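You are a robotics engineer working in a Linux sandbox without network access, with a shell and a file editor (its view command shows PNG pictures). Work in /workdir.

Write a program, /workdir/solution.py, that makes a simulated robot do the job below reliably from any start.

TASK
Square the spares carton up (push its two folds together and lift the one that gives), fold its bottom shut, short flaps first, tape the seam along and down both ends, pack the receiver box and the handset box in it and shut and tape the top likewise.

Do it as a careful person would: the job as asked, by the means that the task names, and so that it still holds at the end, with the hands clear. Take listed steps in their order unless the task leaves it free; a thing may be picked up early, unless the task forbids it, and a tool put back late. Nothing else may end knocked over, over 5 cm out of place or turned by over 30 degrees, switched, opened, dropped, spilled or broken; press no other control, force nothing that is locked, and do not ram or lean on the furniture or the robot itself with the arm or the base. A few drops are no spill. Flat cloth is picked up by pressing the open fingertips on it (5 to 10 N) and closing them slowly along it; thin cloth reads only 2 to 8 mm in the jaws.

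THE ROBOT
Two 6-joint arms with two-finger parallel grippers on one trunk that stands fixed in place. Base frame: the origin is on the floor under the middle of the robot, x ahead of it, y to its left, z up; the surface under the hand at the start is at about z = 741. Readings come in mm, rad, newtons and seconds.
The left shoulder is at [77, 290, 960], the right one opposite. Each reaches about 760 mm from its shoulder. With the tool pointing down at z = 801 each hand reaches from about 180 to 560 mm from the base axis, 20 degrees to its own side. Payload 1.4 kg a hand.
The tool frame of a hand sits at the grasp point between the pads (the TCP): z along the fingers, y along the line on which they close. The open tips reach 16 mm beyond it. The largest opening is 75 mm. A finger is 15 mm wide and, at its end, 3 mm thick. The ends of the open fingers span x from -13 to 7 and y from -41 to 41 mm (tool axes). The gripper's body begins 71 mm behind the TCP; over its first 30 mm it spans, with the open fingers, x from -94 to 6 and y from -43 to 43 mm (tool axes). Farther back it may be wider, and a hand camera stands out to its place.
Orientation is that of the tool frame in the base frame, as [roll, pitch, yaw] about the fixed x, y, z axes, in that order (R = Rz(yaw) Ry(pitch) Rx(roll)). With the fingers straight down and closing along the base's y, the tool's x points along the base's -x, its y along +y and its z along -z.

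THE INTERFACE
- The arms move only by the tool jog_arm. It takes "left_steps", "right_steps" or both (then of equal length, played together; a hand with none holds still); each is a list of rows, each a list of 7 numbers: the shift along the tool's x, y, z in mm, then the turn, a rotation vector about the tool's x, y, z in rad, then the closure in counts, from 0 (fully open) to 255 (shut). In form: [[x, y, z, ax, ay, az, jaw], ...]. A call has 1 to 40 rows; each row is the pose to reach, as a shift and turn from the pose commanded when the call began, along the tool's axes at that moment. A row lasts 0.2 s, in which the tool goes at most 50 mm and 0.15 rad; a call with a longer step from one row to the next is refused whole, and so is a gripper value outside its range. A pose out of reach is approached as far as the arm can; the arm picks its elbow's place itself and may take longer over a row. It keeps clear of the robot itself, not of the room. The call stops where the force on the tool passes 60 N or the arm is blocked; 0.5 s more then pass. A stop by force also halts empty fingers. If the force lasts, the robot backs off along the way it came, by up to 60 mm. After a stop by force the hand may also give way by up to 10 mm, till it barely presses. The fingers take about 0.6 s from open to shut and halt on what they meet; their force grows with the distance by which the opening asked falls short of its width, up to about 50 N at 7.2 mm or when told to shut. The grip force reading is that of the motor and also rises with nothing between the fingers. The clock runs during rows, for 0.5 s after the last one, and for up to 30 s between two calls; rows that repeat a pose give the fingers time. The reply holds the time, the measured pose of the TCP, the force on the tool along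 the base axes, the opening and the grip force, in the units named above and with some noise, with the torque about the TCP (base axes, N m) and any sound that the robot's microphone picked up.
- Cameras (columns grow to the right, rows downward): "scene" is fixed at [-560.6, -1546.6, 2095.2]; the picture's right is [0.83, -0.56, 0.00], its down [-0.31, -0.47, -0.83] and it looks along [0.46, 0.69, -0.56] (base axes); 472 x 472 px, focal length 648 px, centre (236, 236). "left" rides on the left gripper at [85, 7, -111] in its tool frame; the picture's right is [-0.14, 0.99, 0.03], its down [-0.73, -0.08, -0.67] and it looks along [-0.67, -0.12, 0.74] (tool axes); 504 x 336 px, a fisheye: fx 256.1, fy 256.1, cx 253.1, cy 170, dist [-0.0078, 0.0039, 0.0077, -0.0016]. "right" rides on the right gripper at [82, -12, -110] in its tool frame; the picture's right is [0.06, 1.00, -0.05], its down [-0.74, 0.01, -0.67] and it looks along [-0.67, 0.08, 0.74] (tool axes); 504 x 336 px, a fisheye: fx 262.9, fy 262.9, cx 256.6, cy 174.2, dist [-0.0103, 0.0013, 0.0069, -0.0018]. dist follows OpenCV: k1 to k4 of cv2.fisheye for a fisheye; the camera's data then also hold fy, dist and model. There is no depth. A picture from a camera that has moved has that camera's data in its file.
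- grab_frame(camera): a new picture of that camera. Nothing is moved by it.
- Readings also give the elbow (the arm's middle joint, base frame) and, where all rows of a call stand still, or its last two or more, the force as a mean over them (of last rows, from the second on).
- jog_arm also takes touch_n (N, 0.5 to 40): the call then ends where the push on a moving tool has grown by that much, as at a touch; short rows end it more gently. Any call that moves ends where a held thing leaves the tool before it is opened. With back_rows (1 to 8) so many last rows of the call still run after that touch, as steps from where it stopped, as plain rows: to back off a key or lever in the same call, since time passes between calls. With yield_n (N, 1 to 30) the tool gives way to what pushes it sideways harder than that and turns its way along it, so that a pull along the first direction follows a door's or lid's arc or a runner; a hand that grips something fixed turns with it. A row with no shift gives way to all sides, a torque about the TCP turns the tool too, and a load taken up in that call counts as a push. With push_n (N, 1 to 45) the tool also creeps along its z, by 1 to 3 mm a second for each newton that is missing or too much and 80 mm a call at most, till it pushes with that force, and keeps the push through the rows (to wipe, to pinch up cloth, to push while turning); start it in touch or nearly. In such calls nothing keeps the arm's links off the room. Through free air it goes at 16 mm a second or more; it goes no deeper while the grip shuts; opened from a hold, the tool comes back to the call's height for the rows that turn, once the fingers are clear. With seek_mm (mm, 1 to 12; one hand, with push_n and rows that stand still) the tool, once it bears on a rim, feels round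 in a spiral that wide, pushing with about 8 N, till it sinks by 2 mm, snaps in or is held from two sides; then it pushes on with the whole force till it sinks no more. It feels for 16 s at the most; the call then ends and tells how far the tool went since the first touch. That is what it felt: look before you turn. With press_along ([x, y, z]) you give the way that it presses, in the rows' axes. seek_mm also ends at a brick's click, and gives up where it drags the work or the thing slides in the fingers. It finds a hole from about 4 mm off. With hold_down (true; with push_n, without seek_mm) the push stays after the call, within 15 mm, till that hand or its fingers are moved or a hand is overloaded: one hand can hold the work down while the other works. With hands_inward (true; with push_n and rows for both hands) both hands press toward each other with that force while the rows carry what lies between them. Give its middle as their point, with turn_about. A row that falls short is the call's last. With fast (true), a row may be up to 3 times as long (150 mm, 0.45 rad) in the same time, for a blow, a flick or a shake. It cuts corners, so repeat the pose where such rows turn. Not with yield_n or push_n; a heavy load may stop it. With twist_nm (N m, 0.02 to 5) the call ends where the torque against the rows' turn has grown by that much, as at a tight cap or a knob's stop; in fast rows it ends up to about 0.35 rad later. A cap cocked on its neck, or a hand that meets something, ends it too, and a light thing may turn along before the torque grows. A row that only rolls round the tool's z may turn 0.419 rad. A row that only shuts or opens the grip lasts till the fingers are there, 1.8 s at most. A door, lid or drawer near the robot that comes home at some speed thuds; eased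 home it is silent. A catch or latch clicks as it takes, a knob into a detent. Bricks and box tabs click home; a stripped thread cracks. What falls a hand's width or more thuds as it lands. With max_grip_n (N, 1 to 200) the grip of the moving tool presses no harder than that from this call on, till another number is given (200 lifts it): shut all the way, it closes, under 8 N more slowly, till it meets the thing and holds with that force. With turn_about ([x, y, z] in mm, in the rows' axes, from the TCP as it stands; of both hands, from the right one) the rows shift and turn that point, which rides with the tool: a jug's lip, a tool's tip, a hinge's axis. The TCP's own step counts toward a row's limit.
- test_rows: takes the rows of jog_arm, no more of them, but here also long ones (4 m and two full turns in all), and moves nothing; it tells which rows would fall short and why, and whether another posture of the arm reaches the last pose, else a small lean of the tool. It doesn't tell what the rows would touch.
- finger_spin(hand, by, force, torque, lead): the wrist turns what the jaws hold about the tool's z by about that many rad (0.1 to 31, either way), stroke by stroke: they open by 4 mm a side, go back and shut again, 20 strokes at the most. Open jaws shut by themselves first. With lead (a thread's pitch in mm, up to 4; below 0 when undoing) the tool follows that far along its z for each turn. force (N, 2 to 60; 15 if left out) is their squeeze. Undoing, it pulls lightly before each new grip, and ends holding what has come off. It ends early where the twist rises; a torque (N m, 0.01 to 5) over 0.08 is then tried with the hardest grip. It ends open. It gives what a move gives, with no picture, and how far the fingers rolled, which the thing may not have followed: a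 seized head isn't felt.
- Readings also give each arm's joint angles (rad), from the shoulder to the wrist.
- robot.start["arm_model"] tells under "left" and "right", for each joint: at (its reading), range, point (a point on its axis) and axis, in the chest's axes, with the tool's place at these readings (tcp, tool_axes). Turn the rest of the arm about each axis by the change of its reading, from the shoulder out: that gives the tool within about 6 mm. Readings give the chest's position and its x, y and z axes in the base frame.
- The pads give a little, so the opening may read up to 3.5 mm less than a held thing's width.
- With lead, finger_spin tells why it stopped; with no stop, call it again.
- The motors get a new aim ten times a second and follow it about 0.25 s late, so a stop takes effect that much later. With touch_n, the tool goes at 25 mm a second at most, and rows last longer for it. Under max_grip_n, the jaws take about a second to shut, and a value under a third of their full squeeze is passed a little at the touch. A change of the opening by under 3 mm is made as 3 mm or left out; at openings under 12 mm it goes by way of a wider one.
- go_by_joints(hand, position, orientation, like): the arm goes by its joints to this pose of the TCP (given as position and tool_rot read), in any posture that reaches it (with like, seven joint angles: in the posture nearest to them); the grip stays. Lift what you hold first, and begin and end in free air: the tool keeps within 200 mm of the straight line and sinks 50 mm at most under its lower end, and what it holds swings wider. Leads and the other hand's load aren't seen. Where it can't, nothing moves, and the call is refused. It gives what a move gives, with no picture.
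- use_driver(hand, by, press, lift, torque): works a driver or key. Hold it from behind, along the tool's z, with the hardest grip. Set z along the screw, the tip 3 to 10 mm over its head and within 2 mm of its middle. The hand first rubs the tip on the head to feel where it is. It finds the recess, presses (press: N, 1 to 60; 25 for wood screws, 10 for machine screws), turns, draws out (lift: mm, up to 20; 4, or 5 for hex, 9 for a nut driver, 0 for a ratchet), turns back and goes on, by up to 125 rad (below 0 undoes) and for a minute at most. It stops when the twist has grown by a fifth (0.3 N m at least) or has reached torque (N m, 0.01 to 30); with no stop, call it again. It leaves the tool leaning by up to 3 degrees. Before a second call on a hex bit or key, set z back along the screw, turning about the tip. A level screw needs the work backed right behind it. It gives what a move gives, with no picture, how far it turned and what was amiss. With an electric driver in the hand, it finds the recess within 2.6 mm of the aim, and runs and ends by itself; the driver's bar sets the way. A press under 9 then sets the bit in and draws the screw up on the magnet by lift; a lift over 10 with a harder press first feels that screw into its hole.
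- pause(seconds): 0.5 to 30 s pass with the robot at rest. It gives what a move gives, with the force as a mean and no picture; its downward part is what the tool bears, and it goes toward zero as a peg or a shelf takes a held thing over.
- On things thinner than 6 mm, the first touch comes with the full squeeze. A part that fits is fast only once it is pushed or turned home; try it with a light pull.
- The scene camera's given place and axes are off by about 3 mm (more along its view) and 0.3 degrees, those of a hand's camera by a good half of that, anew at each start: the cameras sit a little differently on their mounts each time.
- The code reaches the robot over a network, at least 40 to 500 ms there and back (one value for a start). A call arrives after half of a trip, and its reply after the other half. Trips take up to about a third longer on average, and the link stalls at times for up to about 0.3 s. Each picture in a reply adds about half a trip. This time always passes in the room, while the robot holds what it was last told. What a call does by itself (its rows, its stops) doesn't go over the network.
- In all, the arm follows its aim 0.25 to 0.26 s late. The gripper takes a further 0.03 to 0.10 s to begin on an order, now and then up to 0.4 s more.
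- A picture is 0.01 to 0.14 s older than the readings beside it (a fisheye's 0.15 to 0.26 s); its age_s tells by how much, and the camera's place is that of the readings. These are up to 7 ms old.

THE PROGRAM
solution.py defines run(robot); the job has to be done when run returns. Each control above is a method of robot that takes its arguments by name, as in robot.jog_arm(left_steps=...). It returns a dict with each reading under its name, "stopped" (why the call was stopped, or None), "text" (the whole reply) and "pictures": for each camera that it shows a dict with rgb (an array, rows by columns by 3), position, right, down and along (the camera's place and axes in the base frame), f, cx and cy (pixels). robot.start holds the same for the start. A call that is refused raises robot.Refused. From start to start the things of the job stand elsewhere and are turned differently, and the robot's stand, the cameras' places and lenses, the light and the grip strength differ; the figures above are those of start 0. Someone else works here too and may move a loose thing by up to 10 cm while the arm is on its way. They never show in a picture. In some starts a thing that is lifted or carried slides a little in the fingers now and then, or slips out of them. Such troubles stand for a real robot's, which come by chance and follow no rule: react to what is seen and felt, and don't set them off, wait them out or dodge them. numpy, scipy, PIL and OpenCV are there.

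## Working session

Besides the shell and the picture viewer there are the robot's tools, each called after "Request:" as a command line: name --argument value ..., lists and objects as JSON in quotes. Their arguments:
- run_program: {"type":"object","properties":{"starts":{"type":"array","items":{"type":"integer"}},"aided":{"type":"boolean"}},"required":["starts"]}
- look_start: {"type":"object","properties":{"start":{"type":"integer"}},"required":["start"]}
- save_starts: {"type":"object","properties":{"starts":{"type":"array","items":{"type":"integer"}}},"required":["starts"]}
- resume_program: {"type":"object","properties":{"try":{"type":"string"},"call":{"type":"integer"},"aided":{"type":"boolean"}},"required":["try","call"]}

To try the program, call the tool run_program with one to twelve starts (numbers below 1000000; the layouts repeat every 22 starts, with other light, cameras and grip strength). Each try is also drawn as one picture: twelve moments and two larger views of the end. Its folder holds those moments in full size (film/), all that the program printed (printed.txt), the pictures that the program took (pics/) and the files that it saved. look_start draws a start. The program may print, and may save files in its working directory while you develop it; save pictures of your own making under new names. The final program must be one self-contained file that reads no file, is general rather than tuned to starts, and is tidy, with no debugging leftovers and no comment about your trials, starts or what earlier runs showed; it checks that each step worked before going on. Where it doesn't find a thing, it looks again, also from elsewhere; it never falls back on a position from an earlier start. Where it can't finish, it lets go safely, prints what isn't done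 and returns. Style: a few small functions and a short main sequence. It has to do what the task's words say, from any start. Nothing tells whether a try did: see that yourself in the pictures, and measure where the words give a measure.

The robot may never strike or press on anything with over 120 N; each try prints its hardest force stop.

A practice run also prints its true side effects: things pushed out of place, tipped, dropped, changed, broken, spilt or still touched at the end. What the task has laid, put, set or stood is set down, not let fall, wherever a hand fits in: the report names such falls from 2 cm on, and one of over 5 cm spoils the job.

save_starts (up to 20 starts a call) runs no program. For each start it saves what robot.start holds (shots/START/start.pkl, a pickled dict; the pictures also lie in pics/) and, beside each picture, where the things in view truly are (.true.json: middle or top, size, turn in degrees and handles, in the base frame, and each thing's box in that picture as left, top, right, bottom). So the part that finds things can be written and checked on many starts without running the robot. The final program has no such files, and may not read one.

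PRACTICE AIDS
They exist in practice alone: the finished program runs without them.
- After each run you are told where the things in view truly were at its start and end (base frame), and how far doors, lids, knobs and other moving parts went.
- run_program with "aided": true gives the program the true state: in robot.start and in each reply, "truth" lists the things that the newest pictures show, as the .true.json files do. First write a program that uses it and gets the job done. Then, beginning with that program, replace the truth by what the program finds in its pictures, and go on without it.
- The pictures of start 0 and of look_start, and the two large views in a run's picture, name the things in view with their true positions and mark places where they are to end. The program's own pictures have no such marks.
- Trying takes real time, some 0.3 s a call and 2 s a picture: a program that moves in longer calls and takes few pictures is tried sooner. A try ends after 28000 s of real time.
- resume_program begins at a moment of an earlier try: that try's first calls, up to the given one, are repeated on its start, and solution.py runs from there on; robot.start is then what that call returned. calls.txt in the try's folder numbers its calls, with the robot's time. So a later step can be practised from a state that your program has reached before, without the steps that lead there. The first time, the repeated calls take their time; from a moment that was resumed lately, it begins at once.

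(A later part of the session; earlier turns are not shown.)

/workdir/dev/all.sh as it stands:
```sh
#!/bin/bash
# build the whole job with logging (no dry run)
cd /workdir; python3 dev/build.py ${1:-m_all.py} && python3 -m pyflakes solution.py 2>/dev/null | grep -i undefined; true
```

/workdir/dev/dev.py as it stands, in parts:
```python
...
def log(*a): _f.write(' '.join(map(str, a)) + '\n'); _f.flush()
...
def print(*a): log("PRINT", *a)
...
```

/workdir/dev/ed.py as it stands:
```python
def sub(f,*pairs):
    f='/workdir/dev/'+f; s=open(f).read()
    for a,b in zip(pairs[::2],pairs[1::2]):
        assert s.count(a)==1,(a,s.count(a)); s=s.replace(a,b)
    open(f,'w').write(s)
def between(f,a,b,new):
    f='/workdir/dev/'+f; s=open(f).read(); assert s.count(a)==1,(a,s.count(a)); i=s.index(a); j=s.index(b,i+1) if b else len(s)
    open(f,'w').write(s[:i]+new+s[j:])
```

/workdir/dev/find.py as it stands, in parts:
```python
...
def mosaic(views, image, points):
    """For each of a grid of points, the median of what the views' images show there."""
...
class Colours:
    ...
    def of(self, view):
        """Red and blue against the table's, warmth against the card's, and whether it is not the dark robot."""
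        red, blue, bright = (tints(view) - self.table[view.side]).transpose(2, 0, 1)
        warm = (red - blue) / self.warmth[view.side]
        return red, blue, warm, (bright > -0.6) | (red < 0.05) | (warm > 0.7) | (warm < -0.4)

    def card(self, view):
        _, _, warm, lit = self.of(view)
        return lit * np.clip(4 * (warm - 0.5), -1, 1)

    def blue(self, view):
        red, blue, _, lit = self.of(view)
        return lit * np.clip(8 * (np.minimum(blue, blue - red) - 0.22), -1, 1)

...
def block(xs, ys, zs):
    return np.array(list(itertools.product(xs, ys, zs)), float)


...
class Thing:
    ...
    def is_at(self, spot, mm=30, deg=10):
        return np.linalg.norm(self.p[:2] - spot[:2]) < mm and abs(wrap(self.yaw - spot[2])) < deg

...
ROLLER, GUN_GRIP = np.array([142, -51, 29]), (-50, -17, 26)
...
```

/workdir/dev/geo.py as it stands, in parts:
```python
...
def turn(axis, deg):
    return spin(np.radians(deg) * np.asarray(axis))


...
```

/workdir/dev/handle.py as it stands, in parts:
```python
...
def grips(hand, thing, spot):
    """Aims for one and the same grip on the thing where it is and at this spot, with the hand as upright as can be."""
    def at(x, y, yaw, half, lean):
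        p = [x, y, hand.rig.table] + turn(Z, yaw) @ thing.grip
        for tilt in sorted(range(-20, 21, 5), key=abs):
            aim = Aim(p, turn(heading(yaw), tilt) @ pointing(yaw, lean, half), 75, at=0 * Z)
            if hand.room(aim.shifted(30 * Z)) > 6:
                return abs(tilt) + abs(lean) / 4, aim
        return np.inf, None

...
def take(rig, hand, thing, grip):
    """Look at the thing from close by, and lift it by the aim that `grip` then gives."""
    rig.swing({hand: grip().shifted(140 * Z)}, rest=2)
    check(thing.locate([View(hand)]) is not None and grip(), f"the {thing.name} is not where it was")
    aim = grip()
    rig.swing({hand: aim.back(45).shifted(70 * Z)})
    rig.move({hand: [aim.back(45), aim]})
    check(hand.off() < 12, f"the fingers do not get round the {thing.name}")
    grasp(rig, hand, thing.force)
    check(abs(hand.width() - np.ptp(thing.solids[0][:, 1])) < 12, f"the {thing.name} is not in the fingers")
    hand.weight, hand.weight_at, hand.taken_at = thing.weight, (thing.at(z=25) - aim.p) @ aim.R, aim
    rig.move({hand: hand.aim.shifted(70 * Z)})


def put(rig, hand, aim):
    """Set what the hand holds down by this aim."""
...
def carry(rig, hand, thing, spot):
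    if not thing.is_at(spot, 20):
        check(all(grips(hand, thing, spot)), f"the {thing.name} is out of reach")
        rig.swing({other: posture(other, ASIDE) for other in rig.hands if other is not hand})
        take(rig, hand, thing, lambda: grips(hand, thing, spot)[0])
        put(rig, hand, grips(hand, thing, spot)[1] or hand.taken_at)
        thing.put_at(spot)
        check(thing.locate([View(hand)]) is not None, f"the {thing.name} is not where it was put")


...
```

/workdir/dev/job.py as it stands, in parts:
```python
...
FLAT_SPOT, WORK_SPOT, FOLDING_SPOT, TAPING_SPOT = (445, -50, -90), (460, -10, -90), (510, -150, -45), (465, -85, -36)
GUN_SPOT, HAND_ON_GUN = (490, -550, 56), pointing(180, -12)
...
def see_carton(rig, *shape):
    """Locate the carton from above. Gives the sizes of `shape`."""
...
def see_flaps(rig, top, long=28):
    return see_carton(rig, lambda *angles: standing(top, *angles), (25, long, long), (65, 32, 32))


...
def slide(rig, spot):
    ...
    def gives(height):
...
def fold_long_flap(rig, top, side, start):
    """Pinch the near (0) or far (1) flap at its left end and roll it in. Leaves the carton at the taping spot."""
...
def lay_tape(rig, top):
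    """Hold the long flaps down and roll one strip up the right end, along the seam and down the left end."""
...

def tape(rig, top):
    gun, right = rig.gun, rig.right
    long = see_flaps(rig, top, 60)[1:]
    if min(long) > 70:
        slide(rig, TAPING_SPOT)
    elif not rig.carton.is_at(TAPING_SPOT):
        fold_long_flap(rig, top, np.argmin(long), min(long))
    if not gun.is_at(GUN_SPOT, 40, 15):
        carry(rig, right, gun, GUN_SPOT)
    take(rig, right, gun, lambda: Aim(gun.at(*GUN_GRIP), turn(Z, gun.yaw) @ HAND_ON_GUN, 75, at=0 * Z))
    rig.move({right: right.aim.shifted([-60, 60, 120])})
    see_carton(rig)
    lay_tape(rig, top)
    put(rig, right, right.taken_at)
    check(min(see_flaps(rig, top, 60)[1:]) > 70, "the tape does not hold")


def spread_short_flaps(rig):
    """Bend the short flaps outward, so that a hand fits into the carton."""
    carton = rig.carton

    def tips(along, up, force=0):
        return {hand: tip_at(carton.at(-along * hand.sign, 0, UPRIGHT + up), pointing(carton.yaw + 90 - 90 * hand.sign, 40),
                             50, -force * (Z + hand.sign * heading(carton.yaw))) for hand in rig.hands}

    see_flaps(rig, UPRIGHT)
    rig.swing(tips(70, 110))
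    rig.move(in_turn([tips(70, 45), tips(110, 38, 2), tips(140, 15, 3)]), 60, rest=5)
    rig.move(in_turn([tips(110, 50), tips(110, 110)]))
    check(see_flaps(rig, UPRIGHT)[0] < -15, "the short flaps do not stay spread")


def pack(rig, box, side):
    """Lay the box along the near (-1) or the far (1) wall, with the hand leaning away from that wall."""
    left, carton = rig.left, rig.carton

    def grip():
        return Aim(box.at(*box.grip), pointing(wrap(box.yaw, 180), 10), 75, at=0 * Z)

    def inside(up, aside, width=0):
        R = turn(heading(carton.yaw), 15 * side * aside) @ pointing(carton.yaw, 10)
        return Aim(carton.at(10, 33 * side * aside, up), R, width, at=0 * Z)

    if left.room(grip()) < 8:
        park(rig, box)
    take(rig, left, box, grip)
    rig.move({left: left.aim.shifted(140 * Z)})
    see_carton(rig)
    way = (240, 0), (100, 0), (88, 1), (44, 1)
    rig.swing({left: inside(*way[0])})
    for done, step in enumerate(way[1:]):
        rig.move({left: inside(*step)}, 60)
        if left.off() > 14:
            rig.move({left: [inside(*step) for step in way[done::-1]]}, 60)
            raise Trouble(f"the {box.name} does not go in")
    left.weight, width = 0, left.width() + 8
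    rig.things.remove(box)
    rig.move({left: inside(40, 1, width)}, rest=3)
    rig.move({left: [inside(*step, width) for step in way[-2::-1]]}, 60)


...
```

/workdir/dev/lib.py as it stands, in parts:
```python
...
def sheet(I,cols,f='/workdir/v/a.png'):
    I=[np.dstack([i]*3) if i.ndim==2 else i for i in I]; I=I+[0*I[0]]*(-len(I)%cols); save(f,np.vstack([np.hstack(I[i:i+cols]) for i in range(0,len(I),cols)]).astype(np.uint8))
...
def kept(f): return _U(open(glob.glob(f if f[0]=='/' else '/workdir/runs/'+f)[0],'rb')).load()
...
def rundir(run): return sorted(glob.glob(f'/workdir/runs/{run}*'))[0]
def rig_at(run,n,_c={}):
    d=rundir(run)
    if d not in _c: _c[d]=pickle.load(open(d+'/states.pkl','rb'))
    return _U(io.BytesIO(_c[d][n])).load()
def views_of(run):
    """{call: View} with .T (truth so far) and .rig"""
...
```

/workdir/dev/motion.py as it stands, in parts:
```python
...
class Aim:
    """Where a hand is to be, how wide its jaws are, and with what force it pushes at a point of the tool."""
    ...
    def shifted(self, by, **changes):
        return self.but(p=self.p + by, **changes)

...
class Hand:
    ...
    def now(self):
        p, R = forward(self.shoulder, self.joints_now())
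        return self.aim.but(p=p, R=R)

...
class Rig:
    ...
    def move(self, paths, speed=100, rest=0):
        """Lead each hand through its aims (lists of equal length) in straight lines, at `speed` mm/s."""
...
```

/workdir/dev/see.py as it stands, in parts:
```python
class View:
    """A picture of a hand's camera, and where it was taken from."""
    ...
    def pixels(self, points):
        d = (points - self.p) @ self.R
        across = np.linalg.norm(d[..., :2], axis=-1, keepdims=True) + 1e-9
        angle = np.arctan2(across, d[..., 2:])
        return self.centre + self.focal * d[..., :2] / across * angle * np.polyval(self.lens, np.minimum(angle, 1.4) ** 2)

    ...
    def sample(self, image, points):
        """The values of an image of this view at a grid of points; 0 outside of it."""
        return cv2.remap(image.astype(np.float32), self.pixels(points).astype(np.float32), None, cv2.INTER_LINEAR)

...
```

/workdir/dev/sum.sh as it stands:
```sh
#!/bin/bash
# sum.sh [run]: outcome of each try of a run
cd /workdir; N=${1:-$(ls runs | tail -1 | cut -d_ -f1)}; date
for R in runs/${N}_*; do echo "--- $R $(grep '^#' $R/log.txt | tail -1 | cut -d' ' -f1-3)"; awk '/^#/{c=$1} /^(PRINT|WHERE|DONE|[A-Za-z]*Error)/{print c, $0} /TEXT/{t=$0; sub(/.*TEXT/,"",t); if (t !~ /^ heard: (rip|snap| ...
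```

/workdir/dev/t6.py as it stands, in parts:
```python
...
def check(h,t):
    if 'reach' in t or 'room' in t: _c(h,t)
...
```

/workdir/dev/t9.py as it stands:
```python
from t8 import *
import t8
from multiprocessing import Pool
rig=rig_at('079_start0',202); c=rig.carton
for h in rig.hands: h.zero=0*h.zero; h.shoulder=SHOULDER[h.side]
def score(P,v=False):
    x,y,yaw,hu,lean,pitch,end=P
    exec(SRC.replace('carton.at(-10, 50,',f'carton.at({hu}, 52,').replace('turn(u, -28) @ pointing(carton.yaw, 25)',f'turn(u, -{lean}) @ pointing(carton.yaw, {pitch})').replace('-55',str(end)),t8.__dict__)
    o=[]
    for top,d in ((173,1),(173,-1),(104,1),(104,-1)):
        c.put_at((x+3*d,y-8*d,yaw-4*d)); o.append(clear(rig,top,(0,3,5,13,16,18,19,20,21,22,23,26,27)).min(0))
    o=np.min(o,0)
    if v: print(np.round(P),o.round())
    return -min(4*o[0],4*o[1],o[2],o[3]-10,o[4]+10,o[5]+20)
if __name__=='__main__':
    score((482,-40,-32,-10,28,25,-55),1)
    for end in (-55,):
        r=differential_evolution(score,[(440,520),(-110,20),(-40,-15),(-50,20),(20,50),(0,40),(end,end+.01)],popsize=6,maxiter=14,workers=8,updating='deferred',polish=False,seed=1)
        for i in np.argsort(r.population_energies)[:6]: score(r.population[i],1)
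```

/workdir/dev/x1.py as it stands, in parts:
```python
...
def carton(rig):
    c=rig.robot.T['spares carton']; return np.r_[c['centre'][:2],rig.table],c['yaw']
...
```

View /workdir/v/a.png

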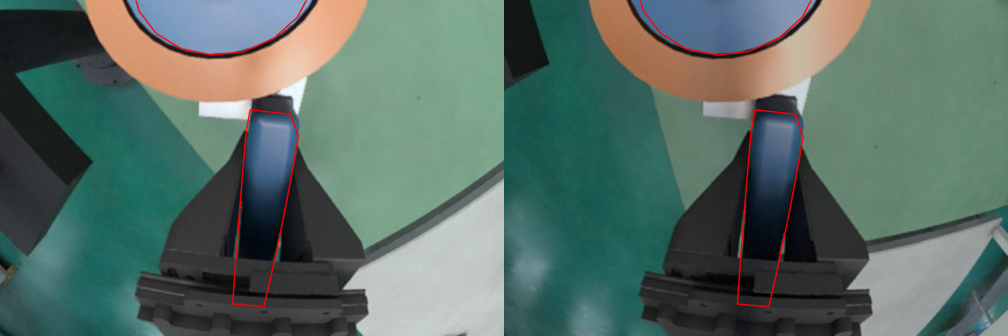

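```bash
cd /workdir/dev; python3 - <<'E'
exec(open('lib.py').read())
M=[]
for n,k in (('v0',188),('v30',190),('v60',192)):
    v=kept(f'081*/{n}.pk'); rig=rig_at('081',k); aim=rig.right.now()
    grid = block(range(-6, 20), range(-25, 42), [55]) - GUN_GRIP
    f=lambda th:v.sample(rig.colours.blue(v), aim.p + grid[None]@turn(Y,th) @ HAND_ON_GUN @ aim.R.T) > 0
    M.append(f(0)); print(M[-1].sum(),(M[-1]!=M[0]).sum(),[(f(t)!=f(0)).sum() for t in (1,2,3,5)])
I=[]
for s in (0,13,18):
    V=views_of(f'079_start{s}'); L=open(rundir(f'079_start{s}')+'/log.txt').read().split('\n')
    n=int([l for l in L if 'snap' in l][0].split()[0][1:]); ks=[k for k in V if k>n][:2]
    for k in ks:
        v=V[k]; x,y=v.pixels(v.rig.carton.at(z=140)).astype(int); x=np.clip(x,80,424); y=np.clip(y,80,256); I.append(cv2.resize(v.rgb[y-80:y+80,x-80:x+80],None,fx=2,fy=2,interpolation=cv2.INTER_CUBIC))
sheet(I[::2]+I[1::2],3)
E
```

```text
604 0 [np.int64(62), np.int64(124), np.int64(154), np.int64(256)]
586 146 [np.int64(53), np.int64(94), np.int64(143), np.int64(220)]
645 167 [np.int64(32), np.int64(67), np.int64(104), np.int64(178)]
```

View /workdir/v/a.png

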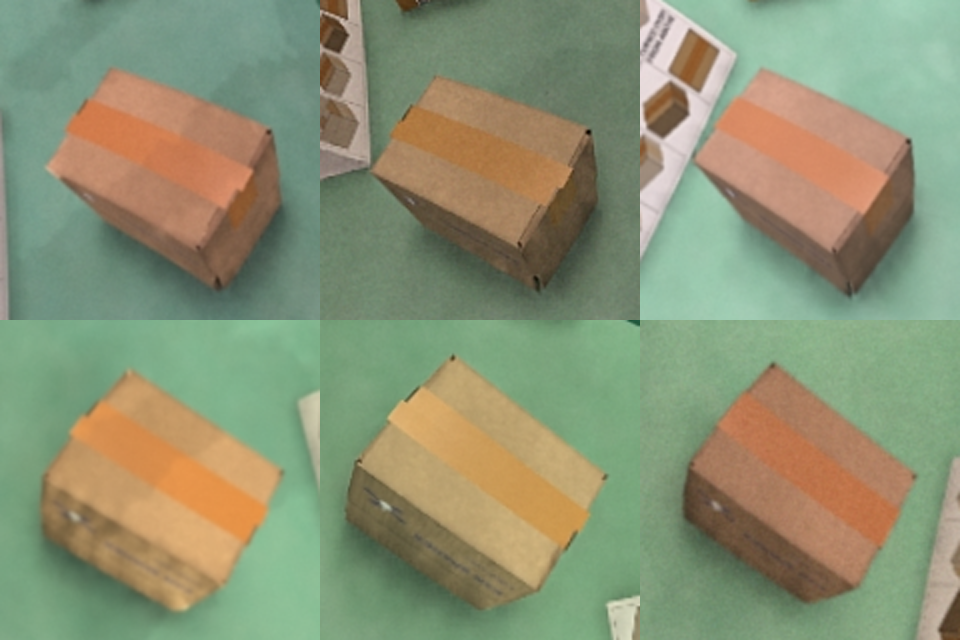

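```bash
cd /workdir/dev; python3 - <<'E'
exec(open('lib.py').read())
np.set_printoptions(precision=2)
M=[]
for n,k in (('v0',188),('v30',190),('v60',192)):
    v=kept(f'081*/{n}.pk'); rig=rig_at('081',k); aim=rig.right.now()
    grid = block(range(-10, 15), range(-15, 32), [55]) - GUN_GRIP
    f=lambda th:v.sample(rig.colours.card(v), aim.p + grid[None]@turn(Y,th) @ HAND_ON_GUN @ aim.R.T) > 0
    M.append(f(0)); print(M[-1].sum(),(M[-1]!=M[0]).sum(),[int((f(t)!=f(0)).sum()) for t in (1,2,3,5)])
for s in (0,13,18):
    V=views_of(f'079_start{s}'); L=open(rundir(f'079_start{s}')+'/log.txt').read().split('\n')
    for l,top in zip([l for l in L if 'snap' in l],(173,104)):
        n=int(l.split()[0][1:]); ks=[k for k in V if k>n][:2]; vs=[V[k] for k in ks]; rig=rig_at(f'079_start{s}',ks[1]+1); c=rig.carton
        g=np.array([[c.at(u,v,top) for v in range(-60,61,2)] for u in range(-80,81,20)])
        w=mosaic(vs,lambda v:rig.colours.of(v)[2],g); base=w[:,[4,-5]].mean(1); d=w-base[:,None]
        print(s,top,'contrast',d[:,[26,34]].min(1),'centre',((d>d.max(1,keepdims=True)/2)@np.arange(-60,61,2)/(d>d.max(1,keepdims=True)/2).sum(1)).round().astype(int))
E
```

```text
740 0 [30, 63, 107, 204]
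741 7 [36, 67, 109, 207]
740 6 [31, 62, 107, 204]
0 173 contrast [0.35 0.42 0.45 0.49 0.55 0.6  0.62 0.64 0.66] centre [-1 -1 -1 -1  0  0  1  1  2]
0 104 contrast [0.33 0.39 0.41 0.48 0.55 0.58 0.58 0.61 0.62] centre [ 2  1  1  1  0  0  0 -1 -1]
13 173 contrast [0.44 0.46 0.53 0.6  0.66 0.66 0.72 0.74 0.79] centre [-1 -1 -1  0  1  1  1  1  2]
13 104 contrast [0.37 0.46 0.5  0.59 0.61 0.66 0.67 0.69 0.73] centre [ 1  1  0  0  0  0  0 -1 -1]
18 173 contrast [0.46 0.48 0.51 0.54 0.57 0.59 0.58 0.61 0.62] centre [0 0 0 0 1 0 0 0 0]
```

```bash
cd /workdir/dev; python3 - <<'E'
from ed import *
sub('handle.py','''and lift it by the aim that `grip` then gives."""''','''and grasp it by the aim that `grip` then gives."""''','''(thing.at(z=25) - aim.p) @ aim.R, aim
    rig.move({hand: hand.aim.shifted(70 * Z)})
''','''(thing.at(z=25) - aim.p) @ aim.R, aim
''','''        put(rig, hand, grips(''','''        rig.move({hand: hand.aim.shifted(70 * Z)})
        put(rig, hand, grips(''')
sub('job.py','left.aim.shifted(140 * Z)','left.aim.shifted(210 * Z)')
between('job.py','def tape(','def spread_short','''def roll_in_hand(rig):
    """Where the edge of the held gun's roll shows, on a grid of millimetres that rides with the hand."""
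    view, aim = View(rig.right), rig.right.now()
    grid = (block(range(-10, 15), range(-15, 32), [55]) - GUN_GRIP) @ HAND_ON_GUN
    return view.sample(rig.colours.card(view), aim.p + grid[None] @ aim.R.T) > 0


def is_taped(rig, top):
    """Whether the seam looks warmer than the card beside it, all along."""
    grid = np.array([[rig.carton.at(along, aside, top) for along in range(-84, 85, 12)] for aside in (0, -50, 50)])
    seam, near, far = mosaic(list(map(View, rig.hands)), lambda view: rig.colours.of(view)[2], grid)
    return (seam - (near + far) / 2).min() > 0.12


def tape(rig, top):
    gun, right = rig.gun, rig.right
    if not gun.is_at(GUN_SPOT, 40, 15):
        carry(rig, right, gun, GUN_SPOT)
    long = see_flaps(rig, top, 60)[1:]
    if min(long) > 70:
        slide(rig, TAPING_SPOT)
    elif not rig.carton.is_at(TAPING_SPOT):
        fold_long_flap(rig, top, np.argmin(long), min(long))
    take(rig, right, gun, lambda: Aim(gun.at(*GUN_GRIP), turn(Z, gun.yaw) @ HAND_ON_GUN, 75, at=0 * Z))
    seat = roll_in_hand(rig)
    rig.move({right: [right.aim.shifted(70 * Z), right.aim.shifted([-60, 60, 190])]})
    see_carton(rig)
    check(rig.carton.is_at(TAPING_SPOT, 40, 12), "the carton has moved")
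    check((roll_in_hand(rig) != seat).sum() < 90, "the tape gun has slipped in the fingers")
    lay_tape(rig, top)
    put(rig, right, right.taken_at)
    check(min(see_flaps(rig, top, 60)[1:]) > 70 and is_taped(rig, top), "the tape does not hold")


''')
E
cd ..; dev/all.sh
```

```text
(no output)
```

Request:
run_program --starts '[2,3,6,13,14,18,5,19]' --aided true

```text
start 2: the program ran to its end; ended at 599 s after 288 calls; force stops 0; side effects: none; picture: runs/082_start2/film.png
truly, at the start (base frame, mm): receiver box middle [329.0, 79.0, 753.0], turned 125.0 degrees; spares carton inside top [493.0, -65.0, 808.0], turned 179.0 degrees; handset box middle [567.0, 162.0, 750.0], turned -49.0 degrees; blue tape gun middle [491.0, -517.0, 764.0], turned 31.0 degrees; spares carton back top flap middle [352.0, -194.0, 745.0], turned to 0.0 degrees (shut 90.0, open 0.0); spares carton right top flap middle [322.0, -190.0, 739.0], turned to -0.0 degrees (shut 90.0, open 0.0); spares carton front top flap middle [492.0, -196.0, 737.0], turned to 0.0 degrees (shut 90.0, open 0.0)
truly, at the end (base frame, mm): spares carton middle [612.0, -22.0, 880.0], turned -66.0 degrees; receiver box middle [432.0, 435.0, 753.0], turned 179.0 degrees; handset box middle [425.0, 354.0, 750.0], turned -1.0 degrees
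truly, parts that move: spares carton back top flap turns from 90 (shut) to 0 (open) degrees: 0 at the start, -0.1 to 19 on the way, 5.9 at the end; spares carton right top flap turns from 90 (shut) to 0 (open) degrees: -0 at the start, -0 to 1.9 on the way, 1.3 at the end; spares carton front top flap turns from 90 (shut) to 0 (open) degrees: 0 at the start, -1.4 to 6.5 on the way, -1.1 at the end; spares carton back wall turns from 90 (shut) to 0 (open) degrees: 178 at the start, 45 to 178 on the way, 92.4 at the end; spares carton left top flap turns from 90 (shut) to 0 (open) degrees: 0 at the start, -9 to 3.8 on the way, 0.7 at the end; spares carton left wall turns from 90 (shut) to 0 (open) degrees: 2 at the start, 2 to 135 on the way, 87.6 at the end; spares carton right bottom flap turns from 90 (shut) to 0 (open) degrees: -0 at the start, -0.1 to 157.6 on the way, 94.1 at the end; spares carton back bottom flap turns from 90 (shut) to 0 (open) degrees: 0 at the start, -4.9 to 1.3 on the way, 1.3 at the end

start 3: the program ran to its end; ended at 258 s after 166 calls; force stops 0; side effects: none; picture: runs/082_start3/film.png
truly, at the start (base frame, mm): spares carton middle [496.0, -247.0, 746.0], turned -101.0 degrees; receiver box middle [484.0, -4.0, 762.0], turned -72.0 degrees; spares carton inside top [452.0, -238.0, 818.0], turned -101.0 degrees; handset box middle [613.0, 5.0, 759.0], turned 144.0 degrees; spares carton back bottom flap middle [385.0, -368.0, 755.0], turned to 0.0 degrees (shut 90.0, open 0.0); spares carton front bottom flap middle [411.0, -231.0, 746.0], turned to 0.0 degrees (shut 90.0, open 0.0); spares carton right bottom flap middle [384.0, -398.0, 748.0], turned to -0.0 degrees (shut 90.0, open 0.0); spares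 carton left bottom flap middle [421.0, -202.0, 752.0], turned to 0.0 degrees (shut 90.0, open 0.0); spares carton back wall middle [470.0, -384.0, 755.0], turned to 178.0 degrees (shut 90.0, open 0.0); spares carton left wall middle [502.0, -217.0, 752.0], turned to 2.0 degrees (shut 90.0, open 0.0); spares carton back top flap middle [555.0, -400.0, 755.0], turned to 0.0 degrees (shut 90.0, open 0.0); spares carton front top flap middle [581.0, -263.0, 746.0], turned to 0.0 degrees (shut 90.0, open 0.0); spares carton left top flap middle [583.0, -233.0, 752.0], turned to 0.0 degrees (shut 90.0, open 0.0)
truly, at the end (base frame, mm): spares carton middle [496.0, -247.0, 746.0], turned -101.0 degrees; receiver box middle [484.0, -4.0, 762.0], turned -72.0 degrees; spares carton inside top [452.0, -238.0, 818.0], turned -101.0 degrees; handset box middle [613.0, 5.0, 759.0], turned 144.0 degrees; spares carton left top flap middle [583.0, -233.0, 752.0], turned to 0.0 degrees (shut 90.0, open 0.0); spares carton left wall middle [502.0, -217.0, 752.0], turned to 2.0 degrees (shut 90.0, open 0.0); spares carton front top flap middle [581.0, -263.0, 746.0], turned to 0.0 degrees (shut 90.0, open 0.0); spares carton back bottom flap middle [385.0, -368.0, 755.0], turned to 0.0 degrees (shut 90.0, open 0.0); spares carton left bottom flap middle [421.0, -202.0, 752.0], turned to 0.0 degrees (shut 90.0, open 0.0); spares carton front bottom flap middle [411.0, -231.0, 746.0], turned to 0.0 degrees (shut 90.0, open 0.0); spares carton back wall middle [470.0, -384.0, 755.0], turned to 178.0 degrees (shut 90.0, open 0.0); spares carton back top flap middle [555.0, -400.0, 755.0], turned to 0.0 degrees (shut 90.0, open 0.0); carton leaflet middle [935.0, -274.0, 877.0], turned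 -115.0 degrees
truly, parts that move: spares carton back bottom flap turns from 90 (shut) to 0 (open) degrees: 0 at the start, 0 to 0 on the way, 0 at the end; spares carton front bottom flap turns from 90 (shut) to 0 (open) degrees: 0 at the start, 0 to 0 on the way, 0 at the end; spares carton right bottom flap turns from 90 (shut) to 0 (open) degrees: -0 at the start, -0 to -0 on the way, -0 at the end; spares carton left bottom flap turns from 90 (shut) to 0 (open) degrees: 0 at the start, 0 to 0 on the way, 0 at the end; spares carton back wall turns from 90 (shut) to 0 (open) degrees: 178 at the start, 178 to 178 on the way, 178 at the end; spares carton left wall turns from 90 (shut) to 0 (open) degrees: 2 at the start, 2 to 2 on the way, 2 at the end; spares carton back top flap turns from 90 (shut) to 0 (open) degrees: 0 at the start, 0 to 0 on the way, 0 at the end; spares carton front top flap turns from 90 (shut) to 0 (open) degrees: 0 at the start, 0 to 0 on the way, 0 at the end

start 6: the program ran to its end; ended at 355 s after 194 calls; force stops 0; side effects: the hand isn't clear of sp receiver; picture: runs/082_start6/film.png
truly, at the start (base frame, mm): spares carton middle [492.0, -257.0, 735.0], turned -92.0 degrees; receiver box middle [612.0, -33.0, 752.0], turned 74.0 degrees; spares carton inside top [448.0, -255.0, 807.0], turned -92.0 degrees; handset box middle [620.0, 138.0, 749.0], turned 0.0 degrees; spares carton left bottom flap middle [411.0, -223.0, 741.0], turned to 0.0 degrees (shut 90.0, open 0.0); spares carton front bottom flap middle [406.0, -253.0, 735.0], turned to 0.0 degrees (shut 90.0, open 0.0); spares carton back bottom flap middle [400.0, -393.0, 744.0], turned to 0.0 degrees (shut 90.0, open 0.0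); spares carton left wall middle [493.0, -226.0, 741.0], turned to 2.0 degrees (shut 90.0, open 0.0); spares carton right bottom flap middle [403.0, -423.0, 737.0], turned to -0.0 degrees (shut 90.0, open 0.0); spares carton back wall middle [486.0, -396.0, 744.0], turned to 178.0 degrees (shut 90.0, open 0.0); spares carton right wall middle [485.0, -427.0, 737.0], turned to 2.0 degrees (shut 90.0, open 0.0); spares carton left top flap middle [576.0, -230.0, 741.0], turned to 0.0 degrees (shut 90.0, open 0.0); spares carton front top flap middle [578.0, -260.0, 735.0], turned to 0.0 degrees (shut 90.0, open 0.0); spares carton back top flap middle [573.0, -400.0, 744.0], turned to 0.0 degrees (shut 90.0, open 0.0)
truly, at the end (base frame, mm): spares carton middle [492.0, -257.0, 735.0], turned -92.0 degrees; receiver box middle [578.0, 44.0, 752.0], turned 74.0 degrees; spares carton inside top [448.0, -255.0, 807.0], turned -92.0 degrees; handset box middle [463.0, 345.0, 749.0], turned 2.0 degrees; spares carton left top flap middle [576.0, -230.0, 741.0], turned to 0.0 degrees (shut 90.0, open 0.0); spares carton left wall middle [493.0, -226.0, 741.0], turned to 2.0 degrees (shut 90.0, open 0.0); spares carton front top flap middle [578.0, -260.0, 735.0], turned to 0.0 degrees (shut 90.0, open 0.0); spares carton left bottom flap middle [411.0, -223.0, 741.0], turned to 0.0 degrees (shut 90.0, open 0.0); spares carton back bottom flap middle [400.0, -393.0, 744.0], turned to 0.0 degrees (shut 90.0, open 0.0); spares carton right bottom flap middle [403.0, -423.0, 737.0], turned to -0.0 degrees (shut 90.0, open 0.0); spares carton front bottom flap middle [406.0, -253.0, 735.0], turned to 0.0 degrees (shut 90.0, open 0.0); spares carton back wall middle [486.0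, -396.0, 744.0], turned to 178.0 degrees (shut 90.0, open 0.0); spares carton right wall middle [485.0, -427.0, 737.0], turned to 2.0 degrees (shut 90.0, open 0.0); spares carton back top flap middle [573.0, -400.0, 744.0], turned to 0.0 degrees (shut 90.0, open 0.0)
truly, parts that move: spares carton left bottom flap turns from 90 (shut) to 0 (open) degrees: 0 at the start, 0 to 0 on the way, 0 at the end; spares carton front bottom flap turns from 90 (shut) to 0 (open) degrees: 0 at the start, 0 to 0 on the way, 0 at the end; spares carton back bottom flap turns from 90 (shut) to 0 (open) degrees: 0 at the start, 0 to 0 on the way, 0 at the end; spares carton left wall turns from 90 (shut) to 0 (open) degrees: 2 at the start, 2 to 2 on the way, 2 at the end; spares carton right bottom flap turns from 90 (shut) to 0 (open) degrees: -0 at the start, -0 to -0 on the way, -0 at the end; spares carton back wall turns from 90 (shut) to 0 (open) degrees: 178 at the start, 178 to 178 on the way, 178 at the end; spares carton right wall turns from 90 (shut) to 0 (open) degrees: 2 at the start, 2 to 2 on the way, 2 at the end; spares carton left top flap turns from 90 (shut) to 0 (open) degrees: 0 at the start, 0 to 0 on the way, 0 at the end

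start 13: the program ran to its end; ended at 1473 s after 500 calls; force stops 0; side effects: none; picture: runs/082_start13/film.png
truly, at the start (base frame, mm): spares carton middle [424.0, -281.0, 746.0], turned 25.0 degrees; receiver box middle [518.0, -39.0, 761.0], turned 68.0 degrees; spares carton inside top [442.0, -321.0, 817.0], turned 25.0 degrees; handset box middle [356.0, -39.0, 758.0], turned -100.0 degrees; spares carton left wall middle [396.0, -293.0, 752.0], turned to 2.0 degrees (shut 90.0, open 0.0); spares carton left top flap middle [362.0, -218.0, 752.0], turned to 0.0 degrees (shut 90.0, open 0.0); spares carton left bottom flap middle [431.0, -368.0, 752.0], turned to 0.0 degrees (shut 90.0, open 0.0); spares carton front top flap middle [388.0, -202.0, 746.0], turned to 0.0 degrees (shut 90.0, open 0.0); spares carton front bottom flap middle [460.0, -359.0, 746.0], turned to 0.0 degrees (shut 90.0, open 0.0); spares carton back wall middle [551.0, -222.0, 754.0], turned to 178.0 degrees (shut 90.0, open 0.0); spares carton back top flap middle [515.0, -144.0, 754.0], turned to 0.0 degrees (shut 90.0, open 0.0); spares carton back bottom flap middle [587.0, -301.0, 754.0], turned to 0.0 degrees (shut 90.0, open 0.0); spares carton right top flap middle [544.0, -135.0, 748.0], turned to -0.0 degrees (shut 90.0, open 0.0); blue tape gun middle [443.0, -619.0, 773.0], turned 30.0 degrees
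truly, at the end (base frame, mm): spares carton middle [506.0, -33.0, 796.0], turned -36.0 degrees; blue tape gun middle [442.0, -621.0, 773.0], turned 31.0 degrees
truly, parts that move: spares carton left wall turns from 90 (shut) to 0 (open) degrees: 2 at the start, 2 to 135 on the way, 90.1 at the end; spares carton left top flap turns from 90 (shut) to 0 (open) degrees: 0 at the start, -64.5 to 154.3 on the way, 94 at the end; spares carton left bottom flap turns from 90 (shut) to 0 (open) degrees: 0 at the start, 0 to 144.2 on the way, 89.7 at the end; spares carton front top flap turns from 90 (shut) to 0 (open) degrees: 0 at the start, -0.9 to 90.6 on the way, 90.6 at the end; spares carton front bottom flap turns from 90 (shut) to 0 (open) degrees: 0 at the start, -0.8 to 90.4 on the way, 90 at the end; spares carton back wall turns from 90 (shut) to 0 (open) degrees: 178 at the start, 45 to 178 on the way, 89.9 at the end; spares carton back top flap turns from 90 (shut) to 0 (open) degrees: 0 at the start, -1 to 90.7 on the way, 90.6 at the end; spares carton back bottom flap turns from 90 (shut) to 0 (open) degrees: 0 at the start, 0 to 90.3 on the way, 90 at the end

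start 14: the program ran to its end; ended at 1102 s after 385 calls; force stops 0; side effects: none; picture: runs/082_start14/film.png
truly, at the start (base frame, mm): spares carton middle [425.0, -78.0, 734.0], turned -108.0 degrees; receiver box middle [475.0, 101.0, 751.0], turned -59.0 degrees; spares carton inside top [383.0, -64.0, 806.0], turned -108.0 degrees; handset box middle [638.0, 96.0, 748.0], turned -160.0 degrees; blue tape gun middle [472.0, -540.0, 761.0], turned 44.0 degrees; spares carton left bottom flap middle [356.0, -24.0, 740.0], turned to 0.0 degrees (shut 90.0, open 0.0); spares carton left wall middle [434.0, -49.0, 740.0], turned to 2.0 degrees (shut 90.0, open 0.0); spares carton front bottom flap middle [343.0, -51.0, 734.0], turned to 0.0 degrees (shut 90.0, open 0.0); spares carton left top flap middle [513.0, -74.0, 740.0], turned to 0.0 degrees (shut 90.0, open 0.0); spares carton right wall middle [373.0, -240.0, 736.0], turned to 2.0 degrees (shut 90.0, open 0.0); spares carton right top flap middle [452.0, -265.0, 736.0], turned to -0.0 degrees (shut 90.0, open 0.0); spares carton front top flap middle [507.0, -104.0, 734.0], turned to 0.0 degrees (shut 90.0, open 0.0); spares carton right bottom flap middle [295.0, -215.0, 736.0], turned to -0.0 degrees (shut 90.0, open 0.0); spares carton back wall middle [383.0, -211.0, 743.0], turned to 178.0 degrees (shut 90.0, open 0.0); spares carton back top flap middle [465.0, -237.0, 743.0], turned to 0.0 degrees (shut 90.0, open 0.0); spares carton back bottom flap middle [300.0, -185.0, 743.0], turned to 0.0 degrees (shut 90.0, open 0.0)
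truly, at the end (base frame, mm): spares carton middle [504.0, -29.0, 785.0], turned -40.0 degrees
truly, parts that move: spares carton left bottom flap turns from 90 (shut) to 0 (open) degrees: 0 at the start, 0 to 151.5 on the way, 89.7 at the end; spares carton left wall turns from 90 (shut) to 0 (open) degrees: 2 at the start, 2 to 135 on the way, 88.9 at the end; spares carton front bottom flap turns from 90 (shut) to 0 (open) degrees: 0 at the start, -0.6 to 90.4 on the way, 90 at the end; spares carton left top flap turns from 90 (shut) to 0 (open) degrees: 0 at the start, -72.6 to 152.7 on the way, 92.3 at the end; spares carton right wall turns from 90 (shut) to 0 (open) degrees: 2 at the start, 2 to 135 on the way, 88.9 at the end; spares carton right top flap turns from 90 (shut) to 0 (open) degrees: -0 at the start, -73.4 to 138.3 on the way, 91.3 at the end; spares carton front top flap turns from 90 (shut) to 0 (open) degrees: 0 at the start, -1.3 to 90.5 on the way, 90.4 at the end; spares carton right bottom flap turns from 90 (shut) to 0 (open) degrees: -0 at the start, -0 to 155.8 on the way, 89.7 at the end

start 18: the program ran to its end; ended at 1145 s after 414 calls; force stops 0; side effects: none; picture: runs/082_start18/film.png
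truly, at the start (base frame, mm): spares carton middle [400.0, -87.0, 737.0], turned -86.0 degrees; receiver box middle [541.0, 118.0, 754.0], turned 78.0 degrees; spares carton inside top [355.0, -90.0, 808.0], turned -86.0 degrees; handset box middle [370.0, 162.0, 751.0], turned 178.0 degrees; spares carton back wall middle [408.0, -227.0, 745.0], turned to 178.0 degrees (shut 90.0, open 0.0); spares carton back bottom flap middle [322.0, -232.0, 745.0], turned to 0.0 degrees (shut 90.0, open 0.0); spares carton front bottom flap middle [314.0, -93.0, 737.0], turned to 0.0 degrees (shut 90.0, open 0.0); spares carton left wall middle [398.0, -57.0, 743.0], turned to 2.0 degrees (shut 90.0, open 0.0); spares carton left bottom flap middle [316.0, -62.0, 743.0], turned to 0.0 degrees (shut 90.0, open 0.0); spares carton back top flap middle [494.0, -222.0, 745.0], turned to 0.0 degrees (shut 90.0, open 0.0); spares carton front top flap middle [486.0, -82.0, 737.0], turned to 0.0 degrees (shut 90.0, open 0.0); spares carton left top flap middle [480.0, -52.0, 743.0], turned to 0.0 degrees (shut 90.0, open 0.0); carton leaflet middle [798.0, -151.0, 868.0], turned -107.0 degrees
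truly, at the end (base frame, mm): spares carton middle [506.0, -36.0, 787.0], turned -36.0 degrees; blue tape gun middle [565.0, -539.0, 764.0], turned 61.0 degrees
truly, parts that move: spares carton back wall turns from 90 (shut) to 0 (open) degrees: 178 at the start, 45 to 178 on the way, 90 at the end; spares carton back bottom flap turns from 90 (shut) to 0 (open) degrees: 0 at the start, 0 to 90.3 on the way, 90 at the end; spares carton front bottom flap turns from 90 (shut) to 0 (open) degrees: 0 at the start, -0.8 to 90.4 on the way, 90 at the end; spares carton left wall turns from 90 (shut) to 0 (open) degrees: 2 at the start, 2 to 135 on the way, 90 at the end; spares carton left bottom flap turns from 90 (shut) to 0 (open) degrees: 0 at the start, 0 to 144.3 on the way, 89.7 at the end; spares carton back top flap turns from 90 (shut) to 0 (open) degrees: 0 at the start, -0.7 to 90.5 on the way, 90.5 at the end; spares carton front top flap turns from 90 (shut) to 0 (open) degrees: 0 at the start, -0.9 to 90.5 on the way, 90.5 at the end; spares carton left top flap turns from 90 (shut) to 0 (open) degrees: 0 at the start, -74.2 to 153.3 on the way, 92.7 at the end

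start 5: the program ran to its end; ended at 1106 s after 410 calls; force stops 0; side effects: none; picture: runs/082_start5/film.png
truly, at the start (base frame, mm): spares carton middle [544.0, -252.0, 740.0], turned -98.0 degrees; receiver box middle [484.0, -12.0, 757.0], turned 19.0 degrees; spares carton inside top [500.0, -245.0, 811.0], turned -98.0 degrees; handset box middle [663.0, 89.0, 754.0], turned -134.0 degrees; spares carton front bottom flap middle [459.0, -240.0, 740.0], turned to 0.0 degrees (shut 90.0, open 0.0); spares carton left bottom flap middle [467.0, -210.0, 746.0], turned to 0.0 degrees (shut 90.0, open 0.0); spares carton back bottom flap middle [439.0, -378.0, 749.0], turned to 0.0 degrees (shut 90.0, open 0.0); spares carton left wall middle [548.0, -222.0, 746.0], turned to 2.0 degrees (shut 90.0, open 0.0); spares carton back wall middle [524.0, -390.0, 749.0], turned to 178.0 degrees (shut 90.0, open 0.0); spares carton left top flap middle [630.0, -234.0, 746.0], turned to 0.0 degrees (shut 90.0, open 0.0); spares carton front top flap middle [630.0, -264.0, 740.0], turned to 0.0 degrees (shut 90.0, open 0.0); spares carton back top flap middle [610.0, -402.0, 749.0], turned to 0.0 degrees (shut 90.0, open 0.0)
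truly, at the end (base frame, mm): spares carton middle [507.0, -36.0, 790.0], turned -37.0 degrees; blue tape gun middle [635.0, -654.0, 767.0], turned -18.0 degrees
truly, parts that move: spares carton front bottom flap turns from 90 (shut) to 0 (open) degrees: 0 at the start, -0.8 to 90.5 on the way, 90 at the end; spares carton left bottom flap turns from 90 (shut) to 0 (open) degrees: 0 at the start, 0 to 156 on the way, 89.7 at the end; spares carton back bottom flap turns from 90 (shut) to 0 (open) degrees: 0 at the start, 0 to 90.5 on the way, 90 at the end; spares carton left wall turns from 90 (shut) to 0 (open) degrees: 2 at the start, 2 to 135 on the way, 88.7 at the end; spares carton back wall turns from 90 (shut) to 0 (open) degrees: 178 at the start, 45 to 178 on the way, 91.3 at the end; spares carton left top flap turns from 90 (shut) to 0 (open) degrees: 0 at the start, -80.6 to 137.7 on the way, 90 at the end; spares carton front top flap turns from 90 (shut) to 0 (open) degrees: 0 at the start, -1 to 90.3 on the way, 90.3 at the end; spares carton back top flap turns from 90 (shut) to 0 (open) degrees: 0 at the start, -0.9 to 90.4 on the way, 90.3 at the end

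start 19: the program ran to its end; ended at 673 s after 309 calls; force stops 0; side effects: none; picture: runs/082_start19/film.png
truly, at the start (base frame, mm): spares carton middle [430.0, 17.0, 743.0], turned -74.0 degrees; receiver box middle [424.0, 266.0, 758.0], turned -47.0 degrees; spares carton inside top [387.0, 5.0, 814.0], turned -74.0 degrees; handset box middle [661.0, 218.0, 755.0], turned 143.0 degrees; blue tape gun middle [503.0, -358.0, 770.0], turned 2.0 degrees; spares carton left bottom flap middle [343.0, 24.0, 749.0], turned to 0.0 degrees (shut 90.0, open 0.0); spares carton left wall middle [422.0, 46.0, 749.0], turned to 2.0 degrees (shut 90.0, open 0.0); spares carton front bottom flap middle [347.0, -6.0, 743.0], turned to 0.0 degrees (shut 90.0, open 0.0); spares carton left top flap middle [501.0, 68.0, 749.0], turned to 0.0 degrees (shut 90.0, open 0.0); spares carton right bottom flap middle [397.0, -169.0, 745.0], turned to -0.0 degrees (shut 90.0, open 0.0); spares carton back bottom flap middle [385.0, -141.0, 751.0], turned to 0.0 degrees (shut 90.0, open 0.0); spares carton front top flap middle [513.0, 41.0, 743.0], turned to 0.0 degrees (shut 90.0, open 0.0); spares carton back wall middle [468.0, -118.0, 751.0], turned to 178.0 degrees (shut 90.0, open 0.0)
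truly, at the end (base frame, mm): spares carton middle [419.0, -145.0, 862.0], turned -37.0 degrees; receiver box middle [427.0, 353.0, 758.0], turned -1.0 degrees; handset box middle [438.0, 437.0, 755.0], turned 180.0 degrees; blue tape gun middle [484.0, -551.0, 770.0], turned 54.0 degrees; spares carton back bottom flap middle [495.0, -54.0, 938.0], turned to 45.7 degrees (shut 90.0, open 0.0)
truly, parts that move: spares carton left bottom flap turns from 90 (shut) to 0 (open) degrees: 0 at the start, 0 to 152.9 on the way, 92.4 at the end; spares carton left wall turns from 90 (shut) to 0 (open) degrees: 2 at the start, 2 to 135 on the way, 87.2 at the end; spares carton front bottom flap turns from 90 (shut) to 0 (open) degrees: 0 at the start, -0.8 to 78.8 on the way, 44.4 at the end; spares carton left top flap turns from 90 (shut) to 0 (open) degrees: 0 at the start, 0 to 2 on the way, 1.2 at the end; spares carton right bottom flap turns from 90 (shut) to 0 (open) degrees: -0 at the start, -0 to 149.5 on the way, 90.2 at the end; spares carton back bottom flap turns from 90 (shut) to 0 (open) degrees: 0 at the start, 0 to 80.8 on the way, 45.7 at the end; spares carton front top flap turns from 90 (shut) to 0 (open) degrees: 0 at the start, -0.7 to 0.7 on the way, 0.7 at the end; spares carton back wall turns from 90 (shut) to 0 (open) degrees: 178 at the start, 45 to 178 on the way, 92.8 at the end
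```

```bash
cd /workdir; dev/sum.sh
```

```text
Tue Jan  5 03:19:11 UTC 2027
--- runs/082_start13 #498 put 1472
#70 put  stopped in row 13 (left hand): the held thing left the tool; the commanded pose is now the measured one
#71 PRINT Trying again: a move was stopped.
#71 WHERE park:carry(rig, rig.left, box, free_spot(rig, box, PARKING)) carry:put(rig, hand, grips(hand, thing, spot)[1] or hand.taken_at) put:rig.swing({hand: aim.shifted(max(70, hand.aim.p[2] - aim.p[2 swing:self.move(paths, speed, rest)
#498 DONE
--- runs/082_start14 #380 see_carton 1098
#277 pack  the left forearm leant on something, up to 7 N
#380 DONE
--- runs/082_start18 #412 put 1144
#412 DONE
--- runs/082_start19 #307 take 672
#191 PRINT Trying again: the tape gun is not where it was.
#191 WHERE tape:take(rig, right, gun, lambda: Aim(gun.at(*GUN_GRIP), turn(Z, take:check(thing.locate([View(hand)]) is not None and grip(), f"t
#249 PRINT Trying again: the tape gun is not where it was.
#249 WHERE tape:take(rig, right, gun, lambda: Aim(gun.at(*GUN_GRIP), turn(Z, take:check(thing.locate([View(hand)]) is not None and grip(), f"t
#307 PRINT Trying again: the tape gun is not where it was.
#307 WHERE tape:take(rig, right, gun, lambda: Aim(gun.at(*GUN_GRIP), turn(Z, take:check(thing.locate([View(hand)]) is not None and grip(), f"t
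#307 RuntimeError: enough
--- runs/082_start2 #285 see_carton 595
#169 PRINT Trying again: the long flap does not fold.
#169 WHERE fold_shut:fold_long_flap(rig, top, side, 0) fold_long_flap:check(left.off() < 18, "the long flap does not fold")
#226 PRINT Trying again: the carton does not look as it should.
#226 WHERE fold_shut:short, *long = see_flaps(rig, top) see_flaps:return see_carton(rig, lambda *angles: standing(top, *angles see_carton:raise Trouble("the carton does not look as it should")
#285 PRINT Trying again: the carton does not look as it should.
#285 WHERE fold_shut:short, *long = see_flaps(rig, top) see_flaps:return see_carton(rig, lambda *angles: standing(top, *angles see_carton:raise Trouble("the carton does not look as it should")
#285 RuntimeError: enough
--- runs/082_start3 #164 take 257
#52 PRINT Trying again: the handset box is not where it was.
#52 WHERE park:carry(rig, rig.left, box, free_spot(rig, box, PARKING)) carry:take(rig, hand, thing, lambda: grips(hand, thing, spot)[0]) take:check(thing.locate([View(hand)]) is not None and grip(), f"t
#108 PRINT Trying again: the handset box is not where it was.
#108 WHERE park:carry(rig, rig.left, box, free_spot(rig, box, PARKING)) carry:take(rig, hand, thing, lambda: grips(hand, thing, spot)[0]) take:check(thing.locate([View(hand)]) is not None and grip(), f"t
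#164 PRINT Trying again: the handset box is not where it was.
#164 WHERE park:carry(rig, rig.left, box, free_spot(rig, box, PARKING)) carry:take(rig, hand, thing, lambda: grips(hand, thing, spot)[0]) take:check(thing.locate([View(hand)]) is not None and grip(), f"t
#164 RuntimeError: enough
--- runs/082_start5 #408 put 1105
#408 DONE
--- runs/082_start6 #193 anchor 354
#67 PRINT Trying again: the fingers do not get round the receiver box.
#67 WHERE park:carry(rig, rig.right, box, free_spot(rig, box, BETWEEN_HANDS carry:take(rig, hand, thing, lambda: grips(hand, thing, spot)[0]) take:check(hand.off() < 12, f"the fingers do not get round the {t
#127 carry  stopped in row 3 (left hand): the held thing left the tool; the commanded pose is now the measured one
#128 PRINT Trying again: a move was stopped.
#128 WHERE park:carry(rig, rig.left, box, free_spot(rig, box, PARKING)) carry:rig.move({hand: hand.aim.shifted(70 * Z)})
#192 carry  stopped in row 3 (left hand): the held thing left the tool; the commanded pose is now the measured one
#193 PRINT Trying again: a move was stopped.
#193 WHERE park:carry(rig, rig.left, box, free_spot(rig, box, PARKING)) carry:rig.move({hand: hand.aim.shifted(70 * Z)})
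#193 RuntimeError: enough
```

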